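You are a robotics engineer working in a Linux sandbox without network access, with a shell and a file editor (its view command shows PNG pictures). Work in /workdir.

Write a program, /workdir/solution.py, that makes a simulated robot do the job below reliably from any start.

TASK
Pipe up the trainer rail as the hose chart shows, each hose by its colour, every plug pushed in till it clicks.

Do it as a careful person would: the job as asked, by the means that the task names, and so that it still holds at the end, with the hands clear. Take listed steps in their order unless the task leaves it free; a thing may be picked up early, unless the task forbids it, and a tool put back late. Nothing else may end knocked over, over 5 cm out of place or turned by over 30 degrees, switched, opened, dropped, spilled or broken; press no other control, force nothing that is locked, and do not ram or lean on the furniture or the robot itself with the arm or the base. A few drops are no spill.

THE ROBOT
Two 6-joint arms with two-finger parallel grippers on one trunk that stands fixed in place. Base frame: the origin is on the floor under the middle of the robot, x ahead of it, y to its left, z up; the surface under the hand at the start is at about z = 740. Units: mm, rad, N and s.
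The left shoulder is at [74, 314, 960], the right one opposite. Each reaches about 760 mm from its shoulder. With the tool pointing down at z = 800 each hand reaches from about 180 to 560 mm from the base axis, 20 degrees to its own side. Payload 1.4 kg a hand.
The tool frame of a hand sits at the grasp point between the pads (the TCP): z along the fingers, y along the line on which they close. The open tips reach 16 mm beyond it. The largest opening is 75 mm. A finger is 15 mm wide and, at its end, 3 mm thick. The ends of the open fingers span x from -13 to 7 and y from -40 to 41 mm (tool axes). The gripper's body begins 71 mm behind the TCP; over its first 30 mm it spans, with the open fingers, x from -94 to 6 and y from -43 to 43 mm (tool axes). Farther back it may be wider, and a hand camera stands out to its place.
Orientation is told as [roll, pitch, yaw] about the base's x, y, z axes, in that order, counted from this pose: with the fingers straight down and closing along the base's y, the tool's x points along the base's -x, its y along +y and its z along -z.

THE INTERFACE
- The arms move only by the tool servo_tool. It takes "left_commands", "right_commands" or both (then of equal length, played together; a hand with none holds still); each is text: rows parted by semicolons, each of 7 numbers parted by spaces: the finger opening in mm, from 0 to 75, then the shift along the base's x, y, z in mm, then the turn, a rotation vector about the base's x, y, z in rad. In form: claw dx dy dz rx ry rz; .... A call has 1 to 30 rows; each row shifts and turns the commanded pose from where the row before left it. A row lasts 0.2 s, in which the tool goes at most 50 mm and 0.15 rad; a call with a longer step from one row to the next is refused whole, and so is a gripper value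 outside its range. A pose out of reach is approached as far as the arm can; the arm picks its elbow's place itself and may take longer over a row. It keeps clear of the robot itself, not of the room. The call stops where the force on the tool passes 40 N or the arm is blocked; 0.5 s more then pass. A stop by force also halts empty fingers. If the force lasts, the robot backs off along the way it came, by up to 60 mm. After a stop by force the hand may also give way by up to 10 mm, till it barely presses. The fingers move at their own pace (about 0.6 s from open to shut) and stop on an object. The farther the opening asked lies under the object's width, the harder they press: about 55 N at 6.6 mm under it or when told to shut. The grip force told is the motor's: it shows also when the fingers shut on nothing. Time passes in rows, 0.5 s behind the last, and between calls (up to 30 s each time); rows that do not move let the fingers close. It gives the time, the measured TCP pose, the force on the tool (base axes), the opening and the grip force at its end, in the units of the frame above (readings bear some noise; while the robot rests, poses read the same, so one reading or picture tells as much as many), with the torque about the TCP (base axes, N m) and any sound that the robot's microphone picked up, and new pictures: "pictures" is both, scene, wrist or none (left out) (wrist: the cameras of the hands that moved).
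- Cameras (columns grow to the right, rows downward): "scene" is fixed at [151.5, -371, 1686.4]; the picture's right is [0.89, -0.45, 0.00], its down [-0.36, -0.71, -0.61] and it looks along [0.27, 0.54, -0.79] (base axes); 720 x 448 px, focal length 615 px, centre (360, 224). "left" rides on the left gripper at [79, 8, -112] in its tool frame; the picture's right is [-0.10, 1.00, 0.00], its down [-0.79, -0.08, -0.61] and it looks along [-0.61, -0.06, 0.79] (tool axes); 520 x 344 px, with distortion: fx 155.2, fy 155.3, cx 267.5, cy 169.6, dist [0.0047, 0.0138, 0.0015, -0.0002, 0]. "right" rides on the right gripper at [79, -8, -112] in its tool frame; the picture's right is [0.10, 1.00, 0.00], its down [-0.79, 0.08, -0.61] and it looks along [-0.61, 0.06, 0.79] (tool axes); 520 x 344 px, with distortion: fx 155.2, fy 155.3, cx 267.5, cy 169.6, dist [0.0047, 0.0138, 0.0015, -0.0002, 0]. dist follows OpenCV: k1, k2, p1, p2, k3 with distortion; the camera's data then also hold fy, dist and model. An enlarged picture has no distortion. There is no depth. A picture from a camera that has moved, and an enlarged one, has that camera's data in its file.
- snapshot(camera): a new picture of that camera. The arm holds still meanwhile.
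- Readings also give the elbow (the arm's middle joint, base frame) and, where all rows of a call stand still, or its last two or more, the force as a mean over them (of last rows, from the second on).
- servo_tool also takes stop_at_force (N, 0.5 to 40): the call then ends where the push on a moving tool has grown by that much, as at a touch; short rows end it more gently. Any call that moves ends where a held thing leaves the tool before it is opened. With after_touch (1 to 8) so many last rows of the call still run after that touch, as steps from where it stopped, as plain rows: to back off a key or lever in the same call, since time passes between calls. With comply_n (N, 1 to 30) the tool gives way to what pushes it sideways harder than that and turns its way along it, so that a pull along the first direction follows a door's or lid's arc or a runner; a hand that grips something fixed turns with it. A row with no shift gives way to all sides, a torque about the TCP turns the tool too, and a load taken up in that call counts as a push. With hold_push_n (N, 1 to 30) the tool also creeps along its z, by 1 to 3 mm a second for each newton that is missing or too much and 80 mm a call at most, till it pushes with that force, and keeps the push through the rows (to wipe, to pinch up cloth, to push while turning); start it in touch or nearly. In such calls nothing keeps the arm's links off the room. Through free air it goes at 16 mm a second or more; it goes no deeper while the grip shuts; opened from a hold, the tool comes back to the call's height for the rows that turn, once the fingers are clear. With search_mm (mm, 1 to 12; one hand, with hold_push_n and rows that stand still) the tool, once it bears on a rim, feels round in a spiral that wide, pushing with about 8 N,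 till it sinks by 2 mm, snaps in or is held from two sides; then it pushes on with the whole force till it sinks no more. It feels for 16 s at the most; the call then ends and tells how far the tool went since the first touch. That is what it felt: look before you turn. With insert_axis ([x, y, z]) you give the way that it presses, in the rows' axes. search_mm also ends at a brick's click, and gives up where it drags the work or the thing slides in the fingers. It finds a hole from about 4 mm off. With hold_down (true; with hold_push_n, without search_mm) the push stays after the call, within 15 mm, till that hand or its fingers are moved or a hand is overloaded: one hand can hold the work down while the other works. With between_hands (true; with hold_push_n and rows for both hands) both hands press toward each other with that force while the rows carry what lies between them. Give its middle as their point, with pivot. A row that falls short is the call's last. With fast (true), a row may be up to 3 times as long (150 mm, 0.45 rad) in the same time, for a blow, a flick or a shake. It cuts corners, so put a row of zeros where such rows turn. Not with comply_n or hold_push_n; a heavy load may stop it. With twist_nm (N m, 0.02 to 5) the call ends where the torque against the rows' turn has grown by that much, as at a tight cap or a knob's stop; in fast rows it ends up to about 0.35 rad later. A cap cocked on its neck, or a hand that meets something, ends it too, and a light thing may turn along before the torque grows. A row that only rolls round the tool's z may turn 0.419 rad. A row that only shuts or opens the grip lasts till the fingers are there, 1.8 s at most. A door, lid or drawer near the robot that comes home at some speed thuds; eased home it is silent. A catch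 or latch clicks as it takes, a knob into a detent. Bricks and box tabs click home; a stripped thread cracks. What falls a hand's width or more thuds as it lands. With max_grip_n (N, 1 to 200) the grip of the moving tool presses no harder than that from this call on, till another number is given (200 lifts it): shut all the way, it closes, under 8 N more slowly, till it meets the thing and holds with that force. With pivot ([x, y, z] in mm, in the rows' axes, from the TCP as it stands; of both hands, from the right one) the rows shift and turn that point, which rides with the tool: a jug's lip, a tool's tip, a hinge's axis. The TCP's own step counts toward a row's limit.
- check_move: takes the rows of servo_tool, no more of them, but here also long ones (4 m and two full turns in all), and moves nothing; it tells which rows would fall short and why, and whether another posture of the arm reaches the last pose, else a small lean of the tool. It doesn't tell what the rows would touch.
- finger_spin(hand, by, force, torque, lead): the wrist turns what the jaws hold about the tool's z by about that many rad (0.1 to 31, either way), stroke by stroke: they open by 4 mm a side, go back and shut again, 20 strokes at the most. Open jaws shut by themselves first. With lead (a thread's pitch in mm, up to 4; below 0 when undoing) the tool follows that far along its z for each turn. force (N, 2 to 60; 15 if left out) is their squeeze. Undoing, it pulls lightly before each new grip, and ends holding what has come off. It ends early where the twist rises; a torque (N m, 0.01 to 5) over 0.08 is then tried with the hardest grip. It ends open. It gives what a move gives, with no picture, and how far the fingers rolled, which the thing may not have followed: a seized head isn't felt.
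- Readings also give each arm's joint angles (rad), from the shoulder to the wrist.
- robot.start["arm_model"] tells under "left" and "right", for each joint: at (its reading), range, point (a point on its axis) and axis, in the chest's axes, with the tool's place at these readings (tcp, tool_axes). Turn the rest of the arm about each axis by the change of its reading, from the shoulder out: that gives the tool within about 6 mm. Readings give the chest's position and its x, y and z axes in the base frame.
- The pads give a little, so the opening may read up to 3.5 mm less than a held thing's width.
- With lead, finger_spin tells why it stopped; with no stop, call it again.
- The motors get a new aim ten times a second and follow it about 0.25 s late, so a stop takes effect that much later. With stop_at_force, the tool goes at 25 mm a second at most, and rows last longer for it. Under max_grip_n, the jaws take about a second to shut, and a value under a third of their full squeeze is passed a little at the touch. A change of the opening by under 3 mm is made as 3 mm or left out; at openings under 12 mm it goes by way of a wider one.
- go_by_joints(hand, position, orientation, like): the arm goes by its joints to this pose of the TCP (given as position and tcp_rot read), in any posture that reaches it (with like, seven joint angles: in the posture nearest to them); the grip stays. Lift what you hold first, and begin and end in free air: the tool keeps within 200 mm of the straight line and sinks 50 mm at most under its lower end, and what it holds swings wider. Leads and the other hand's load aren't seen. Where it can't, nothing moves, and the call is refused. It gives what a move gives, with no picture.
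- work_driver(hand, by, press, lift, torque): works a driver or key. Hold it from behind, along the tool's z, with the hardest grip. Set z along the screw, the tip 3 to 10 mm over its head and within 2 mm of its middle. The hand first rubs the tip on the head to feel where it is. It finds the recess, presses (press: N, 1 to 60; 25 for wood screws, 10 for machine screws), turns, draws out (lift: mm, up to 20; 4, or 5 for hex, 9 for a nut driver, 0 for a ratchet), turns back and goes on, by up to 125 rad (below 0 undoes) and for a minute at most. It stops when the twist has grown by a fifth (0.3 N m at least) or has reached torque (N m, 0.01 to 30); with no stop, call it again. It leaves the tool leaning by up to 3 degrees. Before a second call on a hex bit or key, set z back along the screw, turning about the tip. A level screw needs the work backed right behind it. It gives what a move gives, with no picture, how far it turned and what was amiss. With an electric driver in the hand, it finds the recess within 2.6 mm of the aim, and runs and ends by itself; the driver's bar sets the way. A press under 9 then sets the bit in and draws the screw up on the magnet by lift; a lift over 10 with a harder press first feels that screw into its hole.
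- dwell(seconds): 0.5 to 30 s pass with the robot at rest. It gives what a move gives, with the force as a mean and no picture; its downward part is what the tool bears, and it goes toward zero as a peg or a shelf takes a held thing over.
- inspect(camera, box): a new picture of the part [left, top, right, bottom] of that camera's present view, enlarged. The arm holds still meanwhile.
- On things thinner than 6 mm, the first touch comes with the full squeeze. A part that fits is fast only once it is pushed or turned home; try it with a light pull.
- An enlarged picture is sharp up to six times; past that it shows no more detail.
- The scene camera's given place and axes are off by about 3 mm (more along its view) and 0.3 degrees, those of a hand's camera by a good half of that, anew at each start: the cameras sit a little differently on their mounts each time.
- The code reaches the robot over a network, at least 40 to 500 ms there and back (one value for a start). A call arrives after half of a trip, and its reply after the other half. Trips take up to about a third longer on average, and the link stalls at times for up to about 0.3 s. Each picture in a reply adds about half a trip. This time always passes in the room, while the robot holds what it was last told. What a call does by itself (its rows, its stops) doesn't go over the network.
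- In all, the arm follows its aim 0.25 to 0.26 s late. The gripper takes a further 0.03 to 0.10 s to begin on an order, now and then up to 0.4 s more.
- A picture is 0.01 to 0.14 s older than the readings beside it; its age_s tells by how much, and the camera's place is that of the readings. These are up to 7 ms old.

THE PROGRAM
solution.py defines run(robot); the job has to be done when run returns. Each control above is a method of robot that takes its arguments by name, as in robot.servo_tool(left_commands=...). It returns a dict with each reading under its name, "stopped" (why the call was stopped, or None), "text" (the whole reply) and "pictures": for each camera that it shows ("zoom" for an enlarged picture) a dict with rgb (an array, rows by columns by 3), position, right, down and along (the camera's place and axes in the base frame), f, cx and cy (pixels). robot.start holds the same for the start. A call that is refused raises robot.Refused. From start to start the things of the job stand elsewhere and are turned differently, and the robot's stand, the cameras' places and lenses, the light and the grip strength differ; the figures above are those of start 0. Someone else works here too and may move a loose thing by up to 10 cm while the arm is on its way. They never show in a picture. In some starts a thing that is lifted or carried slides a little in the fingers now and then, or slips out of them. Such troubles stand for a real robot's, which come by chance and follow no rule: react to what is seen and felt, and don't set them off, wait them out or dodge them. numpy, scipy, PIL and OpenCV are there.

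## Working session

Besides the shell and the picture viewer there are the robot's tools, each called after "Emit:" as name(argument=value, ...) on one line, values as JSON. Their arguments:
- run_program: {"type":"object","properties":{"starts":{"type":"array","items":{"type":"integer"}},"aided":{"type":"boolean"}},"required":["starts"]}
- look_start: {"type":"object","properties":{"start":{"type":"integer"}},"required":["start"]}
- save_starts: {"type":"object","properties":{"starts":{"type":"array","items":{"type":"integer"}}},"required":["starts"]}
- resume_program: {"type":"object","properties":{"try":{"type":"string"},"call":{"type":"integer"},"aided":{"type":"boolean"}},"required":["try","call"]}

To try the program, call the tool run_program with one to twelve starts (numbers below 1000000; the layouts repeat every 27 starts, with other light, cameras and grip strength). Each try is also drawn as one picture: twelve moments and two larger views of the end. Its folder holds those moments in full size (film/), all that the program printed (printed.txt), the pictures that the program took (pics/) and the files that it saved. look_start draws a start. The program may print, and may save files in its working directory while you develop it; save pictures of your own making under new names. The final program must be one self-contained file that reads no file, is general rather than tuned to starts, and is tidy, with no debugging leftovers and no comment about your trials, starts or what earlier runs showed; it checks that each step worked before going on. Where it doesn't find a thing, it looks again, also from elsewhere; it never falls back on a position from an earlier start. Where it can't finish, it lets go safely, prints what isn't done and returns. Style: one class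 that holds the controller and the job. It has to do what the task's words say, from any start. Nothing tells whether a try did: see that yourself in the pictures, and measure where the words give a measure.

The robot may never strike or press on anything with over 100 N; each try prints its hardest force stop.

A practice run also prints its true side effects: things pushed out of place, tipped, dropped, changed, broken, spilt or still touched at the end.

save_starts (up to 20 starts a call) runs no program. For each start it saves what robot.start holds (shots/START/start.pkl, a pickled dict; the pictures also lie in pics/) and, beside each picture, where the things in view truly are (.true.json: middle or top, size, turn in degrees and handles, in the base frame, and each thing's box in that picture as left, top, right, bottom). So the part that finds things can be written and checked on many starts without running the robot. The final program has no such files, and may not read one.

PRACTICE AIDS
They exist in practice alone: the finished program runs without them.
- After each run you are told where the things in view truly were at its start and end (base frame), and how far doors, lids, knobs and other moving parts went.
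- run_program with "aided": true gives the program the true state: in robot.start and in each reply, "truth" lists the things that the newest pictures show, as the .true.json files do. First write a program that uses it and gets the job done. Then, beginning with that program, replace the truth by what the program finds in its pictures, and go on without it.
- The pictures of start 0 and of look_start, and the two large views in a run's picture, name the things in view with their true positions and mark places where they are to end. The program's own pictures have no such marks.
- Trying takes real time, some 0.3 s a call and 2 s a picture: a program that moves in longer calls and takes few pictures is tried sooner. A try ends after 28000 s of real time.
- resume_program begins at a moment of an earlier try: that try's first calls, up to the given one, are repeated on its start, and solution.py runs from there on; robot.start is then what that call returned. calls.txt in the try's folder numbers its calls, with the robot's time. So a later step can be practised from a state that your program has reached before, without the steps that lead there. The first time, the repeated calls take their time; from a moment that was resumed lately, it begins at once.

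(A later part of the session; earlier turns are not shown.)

```bash
cd /workdir; ls; ls dev; cat dev/sol.py
```

```text
dev
pics
runs
shots
solution.py
start0
__pycache__
ba1.pkl
ba1.py
ba2.py
ba3.py
cal1.pkl
cal1.py
cal2.py
core0.py
cs1.py
det1.py
devtail.py
exp1.py
exp2.py
exp3.py
exp4.py
exp5.py
exp6.py
exp7.py
exp8.py
geo.py
k1.py
m.png
m2.png
mont.py
pc1.py
pc2.py
plug0.py
rails.pkl
rails.py
rect.py
sheet0.png
sheet1.png
sheet2.png
sheet3.png
sheet4.png
sol.py
sv1.py
trk.py
"""Pipe up the trainer rail as its hose chart shows.

Everything is reckoned in the rail's frame: the origin lies on the table under the mouth of the
supply port, X points into the ports, Y to the left and Z up. Lengths are in mm, angles in rad.
A plug's frame sits in the middle of its coloured body, with X toward its tip.
"""
import itertools

import cv2
import numpy as np
from scipy.spatial.transform import Rotation

X, Y, Z = np.eye(3)
DOWN = np.diag([-1.0, 1.0, -1.0])
HANDS = ("left", "right")
JOINTS = [0, 1, 3, 4, 5, 6]
STIFFNESS = np.array([80.0, 80, 80, 10, 10, 10])

# The hose chart, from left to right: port, its place along the rail, colour of its hose.
CHART = (("supply OUT", 0, "red"), ("valve P", -100, "red"), ("valve A", -150, "blue"),
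         ("valve B", -200, "yellow"), ("throttle 1 IN", -280, "blue"), ("throttle 1 OUT", -330, "green"),
         ("throttle 2 IN", -400, "yellow"), ("throttle 2 OUT", -450, "black"),
         ("cylinder REAR", -530, "green"), ("cylinder FRONT", -650, "black"))
COLOURS = ("red", "blue", "yellow", "green", "black")
TABLE_Z, TABLE_EDGE, PORT_Z = 740.0, -245.0, 41.0
PORTS = np.array([[0.0, y, PORT_Z] for _, y, _ in CHART])
STATIONS = np.arange(170.0, -800, -185)

PLUG_RADIUS, PLUG_TIP = 7.6, 32.0
LATCHED, HOME = 12.3, 15.0
CARRY_Z = 68.0

# What is unknown of an arm, as standard deviations: joint offsets, tilt and shift of its foot,
# sag under gravity, shift and turn of its camera, and the play that changes from move to move.
ARM_SD = np.r_[[0.03] * 6, [0.012] * 2, [1.0] * 3, [0.002, 0.002, 0.008, 0.008], [1.5] * 3, [0.003] * 3, [0.003] * 6]
PLAY = slice(21, 27)


# ---------------------------------------------------------------- geometry

def turn(vector):
    return cv2.Rodrigues(np.asarray(vector, float))[0]


def pose(rotation=np.eye(3), position=(0, 0, 0)):
    out = np.eye(4)
    out[:3, :3], out[:3, 3] = rotation, position
    return out


def about(vector, point):
    rotation = turn(vector)
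    return pose(rotation, point - rotation @ point)


def apply(frame, points):
    return np.asarray(points, float) @ frame[:3, :3].T + frame[:3, 3]


def shifted(frame, offset):
    return pose(position=offset) @ frame


def gap_between(a, b):
    """The shift and the turn that take frame a to frame b."""
    return np.r_[b[:3, 3] - a[:3, 3], Rotation.from_matrix(b[:3, :3] @ a[:3, :3].T).as_rotvec()]


def stepped(frame, step):
    return pose(turn(step[3:]) @ frame[:3, :3], frame[:3, 3] + step[:3])


def unit(vector):
    return vector / np.maximum(np.linalg.norm(vector, axis=-1, keepdims=True), 1e-9)


def heading(frame):
    return np.arctan2(frame[1, 0], frame[0, 0])


def wrapped(angle):
    return (angle + np.pi) % (2 * np.pi) - np.pi


def lying(x, y, yaw):
    return pose(turn(Z * yaw), (x, y, PLUG_RADIUS))


def in_port(port, depth_in, aside=(0, 0)):
    """The frame of a plug whose tip is that deep in a port."""
    return pose(position=PORTS[port] + (depth_in - PLUG_TIP, *aside))


def hand_turn(yaw, pitch):
    """A hand that points down, leans forward by pitch and faces along yaw."""
    return turn(Z * yaw) @ turn(-Y * pitch) @ DOWN


def grasp_pose(plug, pitch, backward=False):
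    """The hand with its pads on the sides of a plug and its fingertips level with the plug's underside."""
    yaw = heading(plug) + np.pi * backward
    ahead, below = np.cos(pitch) + 11 * np.sin(pitch), 16 * np.cos(pitch) + 5 * np.sin(pitch) - PLUG_RADIUS
    return pose(hand_turn(yaw, pitch), plug[:3, 3] + turn(Z * yaw) @ (-ahead, 0, below))


def finger_points(opening, side):
    """Points all over one finger, in the tool's frame."""
    points = []
    for z in np.linspace(16, -62, 14):
        front = np.interp(z, (-62, -56, -32, 16), (-90, -90, -45, -6))
        thick = np.interp(z, (-58, 0, 16), (28, 7, 3))
        for x in np.linspace(5, front, 2 + int((5 - front) / 9)):
            points += [(x, side * opening / 2, z), (x, side * (opening / 2 + thick), z)]
    return np.array(points)


CAMERA_CORNERS = np.array(list(itertools.product((70, 102), (-22, 0, 22), (-138, -106))), float)


# ---------------------------------------------------------------- pictures

def project(view, points):
    local = (np.asarray(points, float) - view["pose"][:3, 3]) @ view["pose"][:3, :3]
    return local[..., :2] / np.maximum(local[..., 2:], 1.0) * view["f"] + view["centre"]


def depth(view, points):
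    return (np.asarray(points, float) - view["pose"][:3, 3]) @ view["pose"][:3, 2]


def on_level(view, pixels, z):
    """Where the rays through these pixels meet the level z."""
    rays = np.c_[(pixels - view["centre"]) / view["f"], np.ones(len(pixels))] @ view["pose"][:3, :3].T
    return view["pose"][:3, 3] + rays * (z - view["pose"][2, 3]) / np.minimum(rays[:, 2:], -1e-3)


def sample(image, pixels):
    grid = (pixels.reshape(len(pixels), -1, 2) - 0.5).astype(np.float32)
    values = cv2.remap(image, grid[..., 0], grid[..., 1], cv2.INTER_LINEAR)
    return values.reshape(pixels.shape[:-1] + image.shape[2:])


def in_picture(view, pixels, margin=4):
    return (pixels > margin).all(-1) & (pixels < np.array(view["rgb"].shape[1::-1]) - margin).all(-1)


def paint_out(view, points):
    """Mark the outline of these points as hiding what lies behind it."""
    hull = cv2.convexHull(np.clip(project(view, points), -5000, 5000).astype(np.float32))
    cv2.fillConvexPoly(view["hidden"], np.round(hull).astype(np.int32), 1.0)


def strongest(strength, offsets, span):
    """For each probe across an edge: the index of its best peak, and that peak's place."""
    best = np.clip((strength * np.exp(-0.5 * (offsets / span) ** 2)).argmax(1), 1, len(offsets) - 2)
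    before, peak, after = (strength[np.arange(len(best)), best + k] for k in (-1, 0, 1))
    fine = np.clip(0.5 * (before - after) / np.minimum(before - 2 * peak + after, -1e-6), -1, 1)
    return best, offsets[best] + 0.5 * fine, (peak >= before) & (peak >= after)


def edge_slopes(view, points, across):
    """Pixels by which each point moves across its edge, for a mm along each axis."""
    local = (points - view["pose"][:3, 3]) @ view["pose"][:3, :3]
    slope = np.c_[across, -(across * local[:, :2]).sum(1) / local[:, 2]] / local[:, 2:]
    return view["f"] * slope @ view["pose"][:3, :3].T


# ---------------------------------------------------------------- the rail in a picture

def rail_edges():
    """Points on the rail's light-to-dark edges (holes, labels, feet), the way to the dark side, and the edges' run."""
    points, normals, tangents = [], [], []

    def line(a, b, normal, step):
        a, b = np.array(a, float), np.array(b, float)
        count = max(2, int(np.linalg.norm(b - a) / step))
        for s in (np.arange(count) + 0.5) / count:
            points.append(a + s * (b - a))
            normals.append(normal)
            tangents.append(unit(b - a))

    for y in PORTS[:, 1]:
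        for angle in np.arange(18) * np.pi / 9:
            out = np.array([0, np.cos(angle), np.sin(angle)])
            points.append(Y * y + 4.07 * out)
            normals.append(-out)
            tangents.append(np.cross(X, out))
        for s in (1, -1):
            line([14.25, y - 15, 21.9 + 6.6 * s], [14.25, y + 15, 21.9 + 6.6 * s], Z * s, 4)
            line([14.25, y + 17.1 * s, 17], [14.25, y + 17.1 * s, 27], Y * s, 2.5)
    for y, half in ((0, 30.1), (-150, 45.1), (-305, 42.1), (-425, 42.1)):
        for s in (1, -1):
            line([28.7 + 8.1 * s, y - half + 2, 33.15], [28.7 + 8.1 * s, y + half - 2, 33.15], X * s, 6)
            line([22.5, y + half * s, 33.15], [34.5, y + half * s, 33.15], Y * s, 3)
    for y, half in ((0, 30), (-150, 74), (-305, 43), (-425, 43), (-530, 17), (-650, 17)):
        line([15.7, y - half, -26.85], [15.7, y + half, -26.85], Z, 6)
    return np.array(points) + Z * PORT_Z, np.array(normals), np.array(tangents)


EDGE_POINTS, EDGE_NORMALS, EDGE_TANGENTS = rail_edges()


def match_edges(view, reach):
    """Rail edges in view: their points, the pixels where they are seen, and the way across them."""
    pixels, far = project(view, EDGE_POINTS), depth(view, EDGE_POINTS)
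    seen = (far > 30) & (far < 600) & in_picture(view, pixels, 6) & (sample(view["hidden"], pixels) == 0)
    if not seen.any():
        return np.zeros((0, 3)), np.zeros((0, 2)), np.zeros((0, 2))
    points, pixels = EDGE_POINTS[seen], pixels[seen]
    along = unit(project(view, points + EDGE_TANGENTS[seen]) - pixels)
    across = along[:, ::-1] * [-1, 1]
    across *= np.sign(((project(view, points + EDGE_NORMALS[seen]) - pixels) * across).sum(1))[:, None]
    span = reach * view["f"] / np.median(far[seen]) + 1.5
    offsets = np.arange(-span, span + 0.01, 0.5)
    probes = pixels[:, None] + offsets[None, :, None] * across[:, None]
    level = sum(sample(view["grey"], probes + s * along[:, None]) for s in (-1, 0, 1)) / 3
    fall = level[:, :-4] - level[:, 4:]
    best, shift, peaked = strongest(fall, offsets[2:-2], span)
    rows = np.arange(len(best))
    good = peaked & (fall[rows, best] > 10) & (level[rows, best] > 55)
    return points[good], (pixels + shift[:, None] * across)[good], across[good]


def find_rings(view):
    """Pixels that look like a port: a dark hole in a light ring."""
    ys, zs = np.meshgrid(np.arange(250.0, -900, -1), np.arange(130.0, -40, -1))
    plane = np.stack([0 * ys, ys, zs], -1)
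    flat = sample(view["grey"], project(view, plane))
    radius = np.hypot(*np.mgrid[-7:8, -7:8])
    match = cv2.matchTemplate(flat, np.clip(radius - 3.5, 0, 1).astype(np.float32), cv2.TM_CCOEFF_NORMED,
                              mask=(radius < 7.3).astype(np.float32))
    match = np.nan_to_num(match, posinf=0, neginf=0)
    contrast = (cv2.dilate(flat, np.ones((11, 11))) - cv2.erode(flat, np.ones((5, 5))))[7:-7, 7:-7]
    match[(contrast < 45) | (match > 1)] = 0
    return project(view, plane[7:-7, 7:-7][(match > 0.75) & (match == cv2.dilate(match, np.ones((9, 9))))])


def match_rings(view, _reach):
    rings = view["rings"]
    points = PORTS[np.linalg.norm(rings[:, None] - project(view, PORTS), axis=2).argmin(1)]
    return np.repeat(points, 2, 0), np.repeat(rings, 2, 0), np.tile(np.eye(2), (len(rings), 1))


def fit_camera(views, start, match, spread, rounds):
    """Move the views' common camera till the matched rail points fall on their pixels."""
    camera, weight = start, np.linalg.inv(spread)
    for reach in rounds:
        matches = [match(dict(view, pose=camera), reach) for view in views]
        for _ in range(4):
            rows, misses = [], []
            for view, (points, pixels, across) in zip(views, matches):
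                view = dict(view, pose=camera)
                slope = edge_slopes(view, points, across)
                rows.append(np.c_[-slope, np.cross(slope, points - camera[:3, 3])])
                misses.append(((pixels - project(view, points)) * across).sum(1))
            rows, misses = np.vstack(rows), np.concatenate(misses)
            trust = ((1 + (misses / (0.7 * reach)) ** 2) * (0.5 + 0.3 * reach)) ** -2
            information = rows.T @ (rows * trust[:, None])
            pull = rows.T @ (trust * misses) - weight @ gap_between(start, camera)
            camera = stepped(camera, np.linalg.solve(information + weight, pull))
    return camera, information, misses


def guess_camera(views, spread):
    """Camera poses under which the rings in view are ports, the likeliest first."""
    start, scored = views[0]["pose"], []
    views = [dict(view, rings=find_rings(view)) for view in views]
    spots = np.vstack([on_level(view, view["rings"], PORT_Z) for view in views])
    for spot in spots[np.argsort(np.linalg.norm(spots - [0, start[1, 3], PORT_Z], axis=1))[:3]]:
        for port in PORTS[np.abs(PORTS[:, 1] - spot[1]) < 3 * np.sqrt(spread[1, 1]) + 40]:
            camera, _, misses = fit_camera(views, shifted(start, port - spot), match_rings, spread, (16, 8, 4, 2))
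            scored.append(((np.hypot(*misses.reshape(-1, 2).T) < 2).sum(), camera))
    return [camera for count, camera in sorted(scored, key=lambda entry: -entry[0])[:4] if count >= 3]


# ---------------------------------------------------------------- plugs in a picture

def turned_part(sides, *sections):
    """Corners of a prism round the X axis, from (x, half width) pairs."""
    angles = (np.arange(sides) + 0.5) * 2 * np.pi / sides
    ring = np.stack([0 * angles, np.cos(angles), np.sin(angles)], 1) / np.cos(np.pi / sides)
    return np.vstack([X * x + half * ring for x, half in sections])


# Ferrule, body, nut and stem; only the body has the hose's colour.
PLUG_PARTS = ((turned_part(20, (-20, 4.2), (-12, 5.2)), False),
              (turned_part(8, (-12, 6.56), (-10, 7.67), (12, 7.67)), True),
              (turned_part(8, (12, 7.67), (17, 7.67)), False),
              (turned_part(20, (17, 3.5), (30.7, 3.5), (PLUG_TIP, 2.4)), False))

# Spots on and round a lying plug: on its body, on its metal nose, beside it, on its ferrule, on its hose.
PLUG_SPOTS = ([(x, y, 7.6 - 0.4 * abs(y)) for x in (-8, -4, 0, 4, 8) for y in (-5, 0, 5)],
              [(16, 0, 7.6), (16, -4, 6), (16, 4, 6), (22, 0, 3.5), (27, 0, 2)],
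              [(x, y, 0) for x in (-6, 0, 6) for y in (-13, 13)],
              [(-16, 0, 4.7)],
              [(-24, 0, 2), (-28, 0, 1), (-32, 0, 0)])


def tint(view, colour):
    """How well each pixel has a hose's colour, from 0 to 1, with the table top as the white balance."""
    if colour not in view["tints"]:
        light = np.log((view["soft"] + 8) / (view["table"] + 8))
        red, blue, level = light[..., 0] - light[..., 1], light[..., 2] - light[..., 1], light.max(-1)
        margins = {"red": lambda: (red - 0.42) / 0.15,
                   "green": lambda: np.minimum((-red - 0.4) / 0.12, (0.3 - blue) / 0.15),
                   "blue": lambda: (blue - 0.5) / 0.12,
                   "yellow": lambda: np.minimum((-blue - 0.45) / 0.12, (0.35 - np.abs(red)) / 0.1),
                   "black": lambda: np.minimum((-level - 0.8) / 0.15, (0.4 - np.hypot(red, blue)) / 0.1)}
        view["tints"][colour] = (0.5 + 0.5 * np.tanh(margins[colour]())).astype(np.float32)
    return view["tints"][colour]


def likeness(view, colour, rotations, places):
    """How much the picture looks like a plug, from 0 to 1, for each pair of rotation and place."""
    plain = tint(view, colour)
    width = 1 + 2 * int(2 * view["f"] / max(np.median(depth(view, places)), 50))
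    shares = []
    for spots, image in zip(PLUG_SPOTS, [plain] * 4 + [cv2.dilate(plain, np.ones((width, width)))]):
        points = np.einsum("rij,sj->rsi", rotations, np.array(spots, float))[:, None] + places[None, :, None]
        shares.append(sample(image, project(view, points)).mean(-1))
    body, nose, beside, ferrule, hose = shares
    return body * (1 - nose) * (1 - 0.6 * beside) * (1 - 0.3 * ferrule) * (0.5 + 0.5 * hose)


def find_plugs(view, colour):
    """The plugs of a colour that lie on the table in this view, as (likeness, frame), the best first."""
    thickness = cv2.distanceTransform((tint(view, colour) > 0.5).astype(np.uint8), cv2.DIST_L2, 5)
    rows, columns = np.nonzero((thickness > 2) & (thickness == cv2.dilate(thickness, np.ones((5, 5)))))
    spots = on_level(view, np.c_[columns, rows] + 0.5, PLUG_RADIUS)
    radius = thickness[rows, columns] * depth(view, spots) / view["f"]
    plausible = ((radius > 4.4) & (radius < 16) & (spots[:, 0] > TABLE_EDGE - 15) & (spots[:, 0] < 0)
                 & (view["hidden"][rows, columns] == 0))
    rotations = np.array([turn(Z * yaw) for yaw in np.arange(36) * np.pi / 18])
    nearby = np.array([(x, y, 0.0) for x in range(-8, 9, 2) for y in range(-8, 9, 2)])
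    found, tried = [], []
    for spot in spots[plausible][np.argsort(-radius[plausible])]:
        if all(np.linalg.norm(spot - other) > 6 for other in tried) and len(tried) < 40:
            tried.append(spot)
            scores = likeness(view, colour, rotations, spot + nearby)
            r, p = np.unravel_index(scores.argmax(), scores.shape)
            found.append((scores[r, p], pose(rotations[r], spot + nearby[p])))
    return apart([entry for entry in found if entry[0] > 0.4], lambda entry: entry)


def apart(entries, score_and_frame):
    """The best-scoring entries of those whose frames nearly coincide."""
    kept = []
    for entry in sorted(entries, key=lambda entry: -score_and_frame(entry)[0]):
        place = score_and_frame(entry)[1][:3, 3]
        if all(np.linalg.norm(place - score_and_frame(other)[1][:3, 3]) > 14 for other in kept):
            kept.append(entry)
    return kept


def body_border(view, plug):
    """Points on the border of a plug's coloured body as the camera sees it, and the way out of the colour."""
    eye = apply(np.linalg.inv(plug), view["pose"][:3, 3])[0]
    scale = view["f"] / max(depth(view, plug[:3, 3]), 30)
    shapes, points, normals = [], [], []
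    for corners, coloured in sorted(PLUG_PARTS, key=lambda p: -abs(np.clip(eye, p[0][0, 0], p[0][-1, 0]) - eye)):
        pixels = project(view, apply(plug, corners))
        hull = cv2.convexHull(pixels.astype(np.float32), returnPoints=False)[:, 0]
        corners, pixels = corners[hull], pixels[hull]
        sides = np.roll(pixels, -1, 0) - pixels
        lengths = np.linalg.norm(sides, axis=1)
        starts = np.r_[0, np.cumsum(lengths)]
        marks = np.linspace(0, starts[-1], int(np.clip(starts[-1] / scale, 8, 150)), endpoint=False)
        side = np.minimum(np.searchsorted(starts, marks, "right") - 1, len(sides) - 1)
        share = ((marks - starts[side]) / np.maximum(lengths[side], 1e-9))[:, None]
        points.append(corners[side] * (1 - share) + np.roll(corners, -1, 0)[side] * share)
        normals.append(unit(sides[side])[:, ::-1] * [1, -1])
        shapes.append((pixels, sides, coloured))
    points, normals = np.vstack(points), np.vstack(normals)
    pixels, colours = project(view, apply(plug, points)), []
    for offset in (-0.6, -0.05, 0.05, 0.6):
        colours.append(np.zeros(len(points), bool))
        for corners, sides, coloured in shapes:
            to = (pixels + offset * scale * normals)[:, None] - corners
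            colours[-1][(sides[:, 0] * to[..., 1] - sides[:, 1] * to[..., 0] >= 0).all(1)] = coloured
    keep = (colours[0] == colours[1]) & (colours[1] != colours[2]) & (colours[2] == colours[3])
    return points[keep], (normals * np.where(colours[1], 1, -1)[:, None])[keep]


def fit_plug(view, colour, start, spread, rounds, held=False):
    """Move a plug's frame till its body's border fits the picture. Also gives the share of the border that fits."""
    plug, weight = start, np.diag(np.asarray(spread, float) ** -2)
    for reach in rounds:
        points, across = body_border(view, plug)
        usable = (points[:, 0] < -8) | ((points[:, 0] > 11.9) & (np.abs(points[:, 1]) < 6)) | (not held)
        points, across = points[usable], across[usable]
        if len(points) < 10:
            return start, 0.0
        pixels = project(view, apply(plug, points))
        scale = view["f"] / max(depth(view, plug[:3, 3]), 30)
        span = reach * scale + 3
        offsets = np.arange(-span, span + 0.01, 0.5)
        probes = pixels[:, None] + offsets[None, :, None] * across[:, None]
        rgb, coloured = sample(view["soft"], probes), sample(tint(view, colour), probes)
        fall = coloured[:, :-6] - coloured[:, 6:]
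        strength = np.linalg.norm(rgb[:, 2:-4] - rgb[:, 4:-2], axis=2) * np.clip(fall, 0, 0.2)
        best, shift, _ = strongest(strength, offsets[3:-3], span)
        seen = (fall[np.arange(len(best)), best] > 0.2) & in_picture(view, pixels)
        pixels = pixels + shift[:, None] * across
        for _ in range(3):
            placed = apply(plug, points)
            slope = edge_slopes(view, placed, across) / scale
            rows = np.c_[slope, np.cross(placed - plug[:3, 3], slope)]
            misses = ((pixels - project(view, placed)) * across).sum(1) / scale
            trust = seen * ((1 + (misses / (0.7 * reach)) ** 2) * (0.1 + 0.3 * reach)) ** -2
            pull = rows.T @ (trust * misses) - weight @ gap_between(start, plug)
            plug = stepped(plug, np.linalg.solve(rows.T @ (rows * trust[:, None]) + weight, pull))
    return plug, float(np.mean(seen & (np.abs(misses) < 0.25 + 0.5 / scale)))
```

```bash
cd /workdir; cat dev/core0.py; cat dev/devtail.py
```

```text
import cv2
import numpy as np
from scipy.spatial.transform import Rotation

HANDS = ("left", "right")
JOINTS = [0, 1, 3, 4, 5, 6]
TABLE_Z = 740.0
PORT_Z = 41.0
PORT_Y = -np.array([0.0, 100, 150, 200, 280, 330, 400, 450, 530, 650])
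PORTS = np.stack([0 * PORT_Y, PORT_Y, PORT_Z + 0 * PORT_Y], 1)
DOWN = np.diag([-1.0, 1.0, -1.0])
X, Y, Z = np.eye(3)

ARM_SD = np.r_[[0.03] * 6, [0.012] * 2, [1.0] * 3, [0.002, 0.002, 0.008, 0.008], [1.5] * 3, [0.003] * 3, [0.003] * 6]
N_ARM = len(ARM_SD)
PLAY = slice(21, 27)


def turn(vector):
    return cv2.Rodrigues(np.asarray(vector, float))[0]


def turn_of(matrix):
    return Rotation.from_matrix(matrix).as_rotvec()


def pose(rotation=np.eye(3), position=(0, 0, 0)):
    out = np.eye(4)
    out[:3, :3], out[:3, 3] = rotation, position
    return out


def about(vector, point):
    rotation = turn(vector)
    return pose(rotation, point - rotation @ point)


def apply(frame, points):
    return np.asarray(points, float) @ frame[:3, :3].T + frame[:3, 3]


def gap_between(a, b):
    return np.r_[b[:3, 3] - a[:3, 3], turn_of(b[:3, :3] @ a[:3, :3].T)]


def stepped(frame, step):
    return pose(turn(step[3:]) @ frame[:3, :3], frame[:3, 3] + step[:3])


def unit(vector):
    return vector / np.maximum(np.linalg.norm(vector, axis=-1, keepdims=True), 1e-9)


def hand_turn(yaw, pitch):
    return turn(Z * yaw) @ turn(-Y * pitch) @ DOWN


def project(view, points):
    local = (np.asarray(points, float) - view["pose"][:3, 3]) @ view["pose"][:3, :3]
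    return local[..., :2] / np.maximum(local[..., 2:], 1.0) * view["f"] + view["centre"]


def depth(view, points):
    return (np.asarray(points, float) - view["pose"][:3, 3]) @ view["pose"][:3, 2]


def sample(image, pixels):
    grid = (pixels.reshape(len(pixels), -1, 2) - 0.5).astype(np.float32)
    values = cv2.remap(image, grid[..., 0], grid[..., 1], cv2.INTER_LINEAR)
    return values.reshape(pixels.shape[:-1] + image.shape[2:])


def rail_edges():
    points, normals, tangents = [], [], []

    def line(a, b, normal, step):
        a, b = np.array(a, float), np.array(b, float)
        count = max(2, int(np.linalg.norm(b - a) / step))
        for s in (np.arange(count) + 0.5) / count:
            points.append(a + s * (b - a))
            normals.append(normal)
            tangents.append(unit(b - a))

    for y in PORT_Y:
        for angle in np.arange(12) * np.pi / 6:
            out = np.array([0, np.cos(angle), np.sin(angle)])
            points.append(Y * y + 4.07 * out)
            normals.append(-out)
            tangents.append(np.cross(X, out))
        for s in (1, -1):
            line([14.25, y - 15, 21.9 + 6.6 * s], [14.25, y + 15, 21.9 + 6.6 * s], Z * s, 4)
            line([14.25, y + 17.1 * s, 17], [14.25, y + 17.1 * s, 27], Y * s, 2.5)
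    for y, half in ((0, 30.1), (-150, 45.1), (-305, 42.1), (-425, 42.1)):
        for s in (1, -1):
            line([28.7 + 8.1 * s, y - half + 2, 33.15], [28.7 + 8.1 * s, y + half - 2, 33.15], X * s, 6)
            line([22.5, y + half * s, 33.15], [34.5, y + half * s, 33.15], Y * s, 3)
    for y, half in ((0, 30), (-150, 74), (-305, 43), (-425, 43), (-530, 17), (-650, 17)):
        line([15.7, y - half, -26.85], [15.7, y + half, -26.85], Z, 6)
    return np.array(points) + Z * PORT_Z, np.array(normals), np.array(tangents)


EDGE_POINTS, EDGE_NORMALS, EDGE_TANGENTS = rail_edges()


def find_edges(view, reach):
    grey = view["grey"]
    pixels, far = project(view, EDGE_POINTS), depth(view, EDGE_POINTS)
    seen = (far > 30) & (far < 600) & (pixels > 6).all(1) & (pixels < np.array(grey.shape[::-1]) - 6).all(1)
    if not seen.any():
        return np.zeros((0, 3)), np.zeros((0, 2)), np.zeros((0, 2))
    points, pixels = EDGE_POINTS[seen], pixels[seen]
    along = unit(project(view, points + EDGE_TANGENTS[seen]) - pixels)
    across = along[:, ::-1] * [-1, 1]
    across *= np.sign(((project(view, points + EDGE_NORMALS[seen]) - pixels) * across).sum(1))[:, None]
    span = reach * view["f"] / np.median(far[seen]) + 1.5
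    offsets = np.arange(-span, span + 0.01, 0.5)
    probes = pixels[:, None] + offsets[None, :, None] * across[:, None]
    level = sum(sample(grey, probes + s * along[:, None]) for s in (-1, 0, 1)) / 3
    fall, offsets = level[:, :-4] - level[:, 4:], offsets[2:-2]
    best = np.clip((fall * np.exp(-0.5 * (offsets / span) ** 2)).argmax(1), 1, len(offsets) - 2)
    before, peak, after = (fall[np.arange(len(best)), best + k] for k in (-1, 0, 1))
    shift = offsets[best] + 0.5 * np.clip(0.5 * (before - after) / np.minimum(before - 2 * peak + after, -1e-6), -1, 1)
    good = (peak > 10) & (peak >= before) & (peak >= after) & (level[np.arange(len(best)), best] > 55)
    return points[good], (pixels + shift[:, None] * across)[good], across[good]


def find_rings(view):
    ys, zs = np.meshgrid(np.arange(250.0, -900, -1), np.arange(130.0, -40, -1))
    plane = np.stack([0 * ys, ys, zs], -1)
    flat = sample(view["grey"], project(view, plane))
    radius = np.hypot(*np.mgrid[-7:8, -7:8])
    match = cv2.matchTemplate(flat, np.clip(radius - 3.5, 0, 1).astype(np.float32), cv2.TM_CCOEFF_NORMED,
                              mask=(radius < 7.3).astype(np.float32))
    match = np.nan_to_num(match, posinf=0, neginf=0)
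    spread = (cv2.dilate(flat, np.ones((11, 11))) - cv2.erode(flat, np.ones((5, 5))))[7:-7, 7:-7]
    match[(spread < 45) | (match > 1)] = 0
    peaks = (match > 0.75) & (match == cv2.dilate(match, np.ones((9, 9))))
    return project(view, plane[7:-7, 7:-7][peaks])


def fit_camera(views, match, spread, rounds):
    """Move the views' common camera till the matched rail points fall on their pixels."""
    start, weight = views[0]["pose"], np.linalg.inv(spread)
    for tolerance in rounds:
        matches = [match(view, tolerance) for view in views]
        for _ in range(4):
            rows, misses = [], []
            for view, (points, pixels, across) in zip(views, matches):
                offset = points - view["pose"][:3, 3]
                local = offset @ view["pose"][:3, :3]
                slope = np.c_[across, -(across * local[:, :2]).sum(1) / local[:, 2]] / local[:, 2:]
                slope = view["f"] * slope @ view["pose"][:3, :3].T
                rows.append(np.c_[-slope, np.cross(slope, offset)])
                misses.append(((pixels - project(view, points)) * across).sum(1))
            rows, misses = np.vstack(rows), np.concatenate(misses)
            trust = ((1 + (misses / (0.7 * tolerance)) ** 2) * (0.5 + 0.3 * tolerance)) ** -2
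            information = rows.T @ (rows * trust[:, None])
            pull = rows.T @ (trust * misses) - weight @ gap_between(start, views[0]["pose"])
            moved = stepped(views[0]["pose"], np.linalg.solve(information + weight, pull))
            views = [dict(view, pose=moved) for view in views]
    return views[0]["pose"], information, misses


def match_rings(view, tolerance):
    rings = view["rings"]
    apart = np.linalg.norm(rings[:, None] - project(view, PORTS), axis=2)
    points = PORTS[apart.argmin(1)]
    return np.repeat(points, 2, 0), np.repeat(rings, 2, 0), np.tile(np.eye(2), (len(rings), 1))


class HoseFitter:
    def __init__(self, robot):
        self.robot = robot
        self.reading = robot.start
        self.chest = np.array(robot.start["chest position"], float)
        self.arms = robot.start["arm_model"]
        self.aim = {hand: self.read_tool(hand) for hand in HANDS}
        self.claw = {hand: 75.0 for hand in HANDS}
        self.lens = {hand: robot.start["pictures"][hand] for hand in HANDS}
        self.mount = {hand: np.linalg.inv(self.read_tool(hand)) @ self.read_camera(self.lens[hand]) for hand in HANDS}
        self.errors = np.r_[520.0, 370.0, TABLE_Z, 0.0, np.zeros(2 * N_ARM)]
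        self.doubt = np.diag(np.r_[50.0, 150.0, 1.5, 0.05, ARM_SD, ARM_SD] ** 2)

    # ---- kinematics
    def read_tool(self, hand):
        rotation = Rotation.from_euler("xyz", self.reading[hand + "_tcp_rot"]).as_matrix()
        return pose(rotation @ DOWN, self.reading[hand + "_position"])

    @staticmethod
    def read_camera(picture):
        u, _, vt = np.linalg.svd(np.array([picture["right"], picture["down"], picture["along"]]).T)
        return pose(u @ vt, picture["position"])

    def joints(self, hand):
        return np.array(self.reading[hand + "_joint angles"])[JOINTS]

    def chain(self, hand, angles):
        arm, frame, axes, points = self.arms[hand], pose(position=self.chest), [], []
        for j, angle in zip(JOINTS, angles):
            axis, point = unit(np.array(arm["axis"][j])), np.array(arm["point"][j])
            axes.append(frame[:3, :3] @ axis)
            points.append(apply(frame, point))
            frame = frame @ about(axis * (angle - arm["at"][j]), point)
        u, _, vt = np.linalg.svd(np.array(arm["tool_axes"]).T)
        return frame @ pose(u @ vt, arm["tcp"]), np.array(axes), np.array(points)

    @staticmethod
    def share(hand):
        first = 4 + N_ARM * HANDS.index(hand)
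        return slice(first, first + N_ARM)

    def correction(self, hand, angles, errors=None):
        errors = self.errors if errors is None else errors
        own = errors[self.share(hand)]
        tool, axes, points = self.chain(hand, angles)
        masses = (((points[1] + points[2]) / 2, 1, 1.2), ((points[2] + points[3]) / 2, 2, 1.0),
                  (points[4], 3, 0.4), (points[5] + 40 * tool[:3, 2], 5, 0.8))
        load = np.zeros(6)
        for centre, last, mass in masses:
            arm = centre - points[:last + 1]
            load[:last + 1] += 0.00981 * mass * (arm[:, 0] * axes[:last + 1, 1] - arm[:, 1] * axes[:last + 1, 0])
        bent = self.chain(hand, angles + own[:6] + own[PLAY] + load * np.r_[0, own[11:15], 0])[0]
        stand = pose(position=own[8:11]) @ about(np.r_[own[6:8], 0], points[0])
        return np.linalg.inv(pose(turn(Z * errors[3]), errors[:3])) @ stand @ bent @ np.linalg.inv(tool)

    def tool(self, hand):
        return self.correction(hand, self.joints(hand)) @ self.read_tool(hand)

    def camera(self, hand, read, errors=None):
        own = (self.errors if errors is None else errors)[self.share(hand)]
        return self.correction(hand, self.joints(hand), errors) @ read @ pose(turn(own[18:21]), own[15:18])

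    def solve(self, hand, target):
        """Joint angles and the reading at which the tool truly is at target; None if out of reach."""
        low, high = np.array(self.arms[hand]["range"])[JOINTS].T
        angles = np.array([0, 0.5, 1.7, 0.5, 1.57, 0])
        for _ in range(3):
            wanted = np.linalg.inv(self.correction(hand, angles)) @ target
            for _ in range(25):
                tool, axes, points = self.chain(hand, angles)
                miss = gap_between(tool, wanted) * [1, 1, 1, 200, 200, 200]
                if np.linalg.norm(miss) < 0.3:
                    break
                slopes = np.c_[np.cross(axes, tool[:3, 3] - points), 200 * axes].T
                step = np.linalg.solve(slopes.T @ slopes + 25 * np.eye(6), slopes.T @ miss)
                angles = np.clip(angles + step / max(1, np.abs(step).max() / 0.4), low, high)
        return (angles if np.linalg.norm(miss) < 1 else None), wanted

    # ---- motion
    def servo(self, hand, steps, **options):
        rows = "; ".join(" ".join("%.5f" % v for v in (self.claw[hand], *step)) for step in steps)
        self.reading = self.robot.servo_tool(**{hand + "_commands": rows}, **options)
        for step in steps:
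            self.aim[hand] = stepped(self.aim[hand], np.asarray(step, float))
        if self.reading["stopped"] or "hold_push_n" in options:
            self.aim[hand] = self.read_tool(hand)
        play = np.arange(len(self.errors))[self.share(hand)][PLAY]
        kept = np.exp(-np.abs(np.asarray(steps)[:, :3]).sum() / 60) * 0.9
        self.errors[play] *= kept
        self.doubt[play] *= kept
        self.doubt[:, play] *= kept
        self.doubt[play, play] += (1 - kept ** 2) * ARM_SD[PLAY] ** 2
        return self.reading

    def move(self, hand, *targets, pace=35.0, **options):
        steps, here = [], self.aim[hand]
        for target in targets:
            there = self.solve(hand, target)[1]
            whole = gap_between(here, there)
            count = int(max(np.linalg.norm(whole[:3]) / pace, np.linalg.norm(whole[3:]) / min(0.14, pace / 200))) + 1
            steps += [whole / count] * count
            here = there
        steps[-1:] = [steps[-1] * 0.7, steps[-1] * 0.3]
        for first in range(0, len(steps), 30):
            if self.servo(hand, steps[first:first + 30], **options)["stopped"]:
                return False
        return True

    def settle(self, hand, target, within=0.8, tries=4):
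        for _ in range(tries):
            miss = gap_between(self.tool(hand), target)
            if np.linalg.norm(miss[:3]) < within and np.linalg.norm(miss[3:]) < 0.02:
                return True
            self.servo(hand, [miss * 0.8])
        return False

    def grip(self, hand, opening):
        self.claw[hand] = opening
        self.servo(hand, [np.zeros(6)])
        return self.reading[hand + "_finger_gap"]

    # ---- pictures
    def look(self, hand, point, width):
        lens = self.lens[hand]
        height, full = lens["rgb"].shape[:2]
        wide = dict(pose=self.camera(hand, self.read_tool(hand) @ self.mount[hand]), f=lens["f"],
                    centre=np.array([lens["cx"], lens["cy"]]))
        half = np.array([width, width * height / full]) / 2
        middle = np.clip(project(wide, point), half, [full, height] - half)
        box = [int(round(v)) for v in (*(middle - half), *(middle + half))]
        picture = self.robot.inspect(camera=hand, box=box)["pictures"]["zoom"]
        rgb, read = np.asarray(picture["rgb"], np.float32), self.read_camera(picture)
        return dict(hand=hand, rgb=rgb, grey=cv2.GaussianBlur(rgb[..., :2].mean(2), (0, 0), 0.7), read=read,
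                    pose=self.camera(hand, read), f=picture["f"], centre=np.array([picture["cx"], picture["cy"]]))

    def camera_slopes(self, hand, read):
        here, slopes = self.camera(hand, read), np.zeros((6, len(self.errors)))
        for k in (*range(4), *range(len(self.errors))[self.share(hand)]):
            nudged = self.errors.copy()
            nudged[k] += 1e-4
            slopes[:, k] = gap_between(here, self.camera(hand, read, nudged)) / 1e-4
        return slopes

    def learn(self, hand, read, seen, information):
        noise = np.linalg.inv(information + 1e-6 * np.eye(6)) + np.diag([0.15] * 3 + [0.0005] * 3) ** 2
        before = self.errors.copy()
        for _ in range(2):
            slopes = self.camera_slopes(hand, read)
            gain = self.doubt @ slopes.T @ np.linalg.inv(slopes @ self.doubt @ slopes.T + noise)
            miss = gap_between(self.camera(hand, read), seen) + slopes @ (self.errors - before)
            self.errors = before + gain @ miss
        self.doubt = self.doubt - gain @ slopes @ self.doubt
        self.doubt = (self.doubt + self.doubt.T) / 2

    def register(self, views, by_rings=False):
        hand, read, start = views[0]["hand"], views[0]["read"], views[0]["pose"]
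        slopes = self.camera_slopes(hand, read)
        spread = slopes @ self.doubt @ slopes.T + np.diag([0.5] * 3 + [0.002] * 3) ** 2
        guesses = [start]
        if by_rings:
            for view in views:
                view["rings"] = find_rings(view)
            guesses = self.ring_guesses(views, spread)
        fits = []
        for guess in guesses:
            fits.append(fit_camera([dict(view, pose=guess) for view in views], find_edges, spread, (3, 2, 1.2, 0.8, 0.8)))
        fits = [fit for fit in fits if (np.abs(fit[2]) < 0.6).sum() > max(50, 0.7 * len(fit[2]))]
        if fits:
            seen, information, misses = max(fits, key=lambda fit: (np.abs(fit[2]) < 0.6).sum())
            self.note("register", hand, np.round(gap_between(start, seen)[:3], 1), np.round(np.degrees(gap_between(start, seen)[3:]), 2), (np.abs(misses) < 0.6).sum(), len(misses))
            self.learn(hand, read, seen, information)
        else:
            self.note("register FAILED", hand)
        for view in views:
            view["pose"] = self.camera(hand, view["read"])
        return bool(fits)

    def ring_guesses(self, views, spread):
        start, scored = views[0]["pose"], []
        rays = np.vstack([np.c_[(v["rings"] - v["centre"]) / v["f"], np.ones(len(v["rings"]))] for v in views])
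        rays = rays @ start[:3, :3].T
        spots = start[:3, 3] + rays * ((PORT_Z - start[2, 3]) / rays[:, 2:])
        spots = spots[np.argsort(np.linalg.norm(spots - [0, start[1, 3], PORT_Z], axis=1))[:3]]
        for spot in spots:
            for port in PORTS:
                if abs(port[1] - spot[1]) < 3 * np.sqrt(spread[1, 1]) + 40:
                    guess = pose(position=port - spot) @ start
                    seen, _, misses = fit_camera([dict(view, pose=guess) for view in views], match_rings, spread, (16, 8, 4, 2))
                    scored.append(((np.hypot(*misses.reshape(-1, 2).T) < 2).sum(), seen))
        scored.sort(key=lambda entry: -entry[0])
        self.note("rings", len(rays), [s[0] for s in scored[:8]])
        return [seen for count, seen in scored[:4] if count >= 3]

    def from_base(self, point):
        return apply(np.linalg.inv(pose(turn(Z * self.errors[3]), self.errors[:3])), point)

    def park(self, hand):
        side = 1 if hand == "left" else -1
        self.move(hand, pose(hand_turn(0.3 * side, 0.3), self.from_base([300, 470 * side, 960])), pace=45)

    def calibrate(self, hand):
        side = 1 if hand == "left" else -1
        for x, y, z, yaw, pitch in ((330, 150, 950, 0, 0.5), (360, 60, 900, -0.4, 0.35), (370, 330, 880, -0.5, 0.5), (380, 150, 860, 0.4, 0.6)):
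            self.move(hand, pose(hand_turn(yaw * side, pitch), self.from_base([x, y * side, z])))
            middle = np.clip(self.camera(hand, self.read_tool(hand) @ self.mount[hand])[1, 3], -500, -150)
            views = [self.look(hand, [0, middle + dy, 50], 170) for dy in (-170, 170)]
            self.register(views, by_rings=True)

    def note(self, *words):
        pass

import pickle, time, copy, os
class Dev(HoseFitter):
    def __init__(self, robot, resume=None):
        self.views=[]; self.t0=time.time(); self.states=[]; self.trace=[]
        if resume:
            D=pickle.load(open('/workdir/runs/%s/views.pkl'%resume,'rb'))
            st=min(D['states'],key=lambda s:abs(s['reading']['clock']-robot.start['clock']))
            self.__dict__.update(D['fixed']); self.__dict__.update(st); self.robot=robot; self.reading=dict(st['reading'],**robot.start)
        else: super().__init__(robot)
    def note(self,*w): print('%.0f'%self.reading['clock'],*w,flush=True)
    def save(self):
        st={k:v for k,v in self.__dict__.items() if k not in('robot','views','states','trace','lens','arms','t0','reading')}
        st=copy.deepcopy(st); st['reading']={k:v for k,v in self.reading.items() if k not in('pictures','arm_model')}
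        self.states.append(st)
    def servo(self,hand,steps,**k):
        r=super().servo(hand,steps,**k); self.save(); return r
    def look(self,*a,**k):
        v=super().look(*a,**k); v['tool']=self.tool(v['hand']); v['clock']=self.reading['clock']; v['gap']=self.reading[v['hand']+'_finger_gap']; self.views.append(v); return v
    def dump(self):
        pickle.dump(dict(errors=self.errors,states=self.states,trace=self.trace,fixed=dict(lens=self.lens,arms=self.arms),views=[{k:(x.astype(np.uint8) if k=='rgb' else x) for k,x in v.items() if k in('rgb','pose','f','centre','hand','tool','clock','gap','read','tag','truth')} for v in self.views]),open('views.pkl','wb'))
    def brief(self,h):
        r=self.reading
        extra=[l for l in r['text'].split('\n') if not l.startswith(('left_','right_','chest','clock','left joints','right joints'))]
        T=self.tool(h)
        self.note(h,np.round(T[:3,3],1),np.round(Rotation.from_matrix(T[:3,:3]@DOWN).as_euler('xyz'),3),'F',r[h+'_wrist_force'],'gap',r[h+'_finger_gap'],r[h+'_grasp_force'],r['stopped'],extra)
    def angles(self,h,T):
        q=self.joints(h).copy()
        for _ in range(20):
            tool,axes,points=self.chain(h,q); miss=gap_between(tool,T)
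            q+=np.linalg.solve(np.c_[np.cross(axes,tool[:3,3]-points),axes].T,miss)
        return q
    def truth(self,colour=''):
        r=self.robot.snapshot(camera='scene')
        return [t for t in r['truth'] if 'plug' in t['name'] and colour in t['name']]
    def tell(self,colour=''):
        self.note([(t['name'].split()[0],np.round(self.from_base(t['centre'])).tolist(),t['yaw'],t['tilt']) for t in self.truth(colour)])
```

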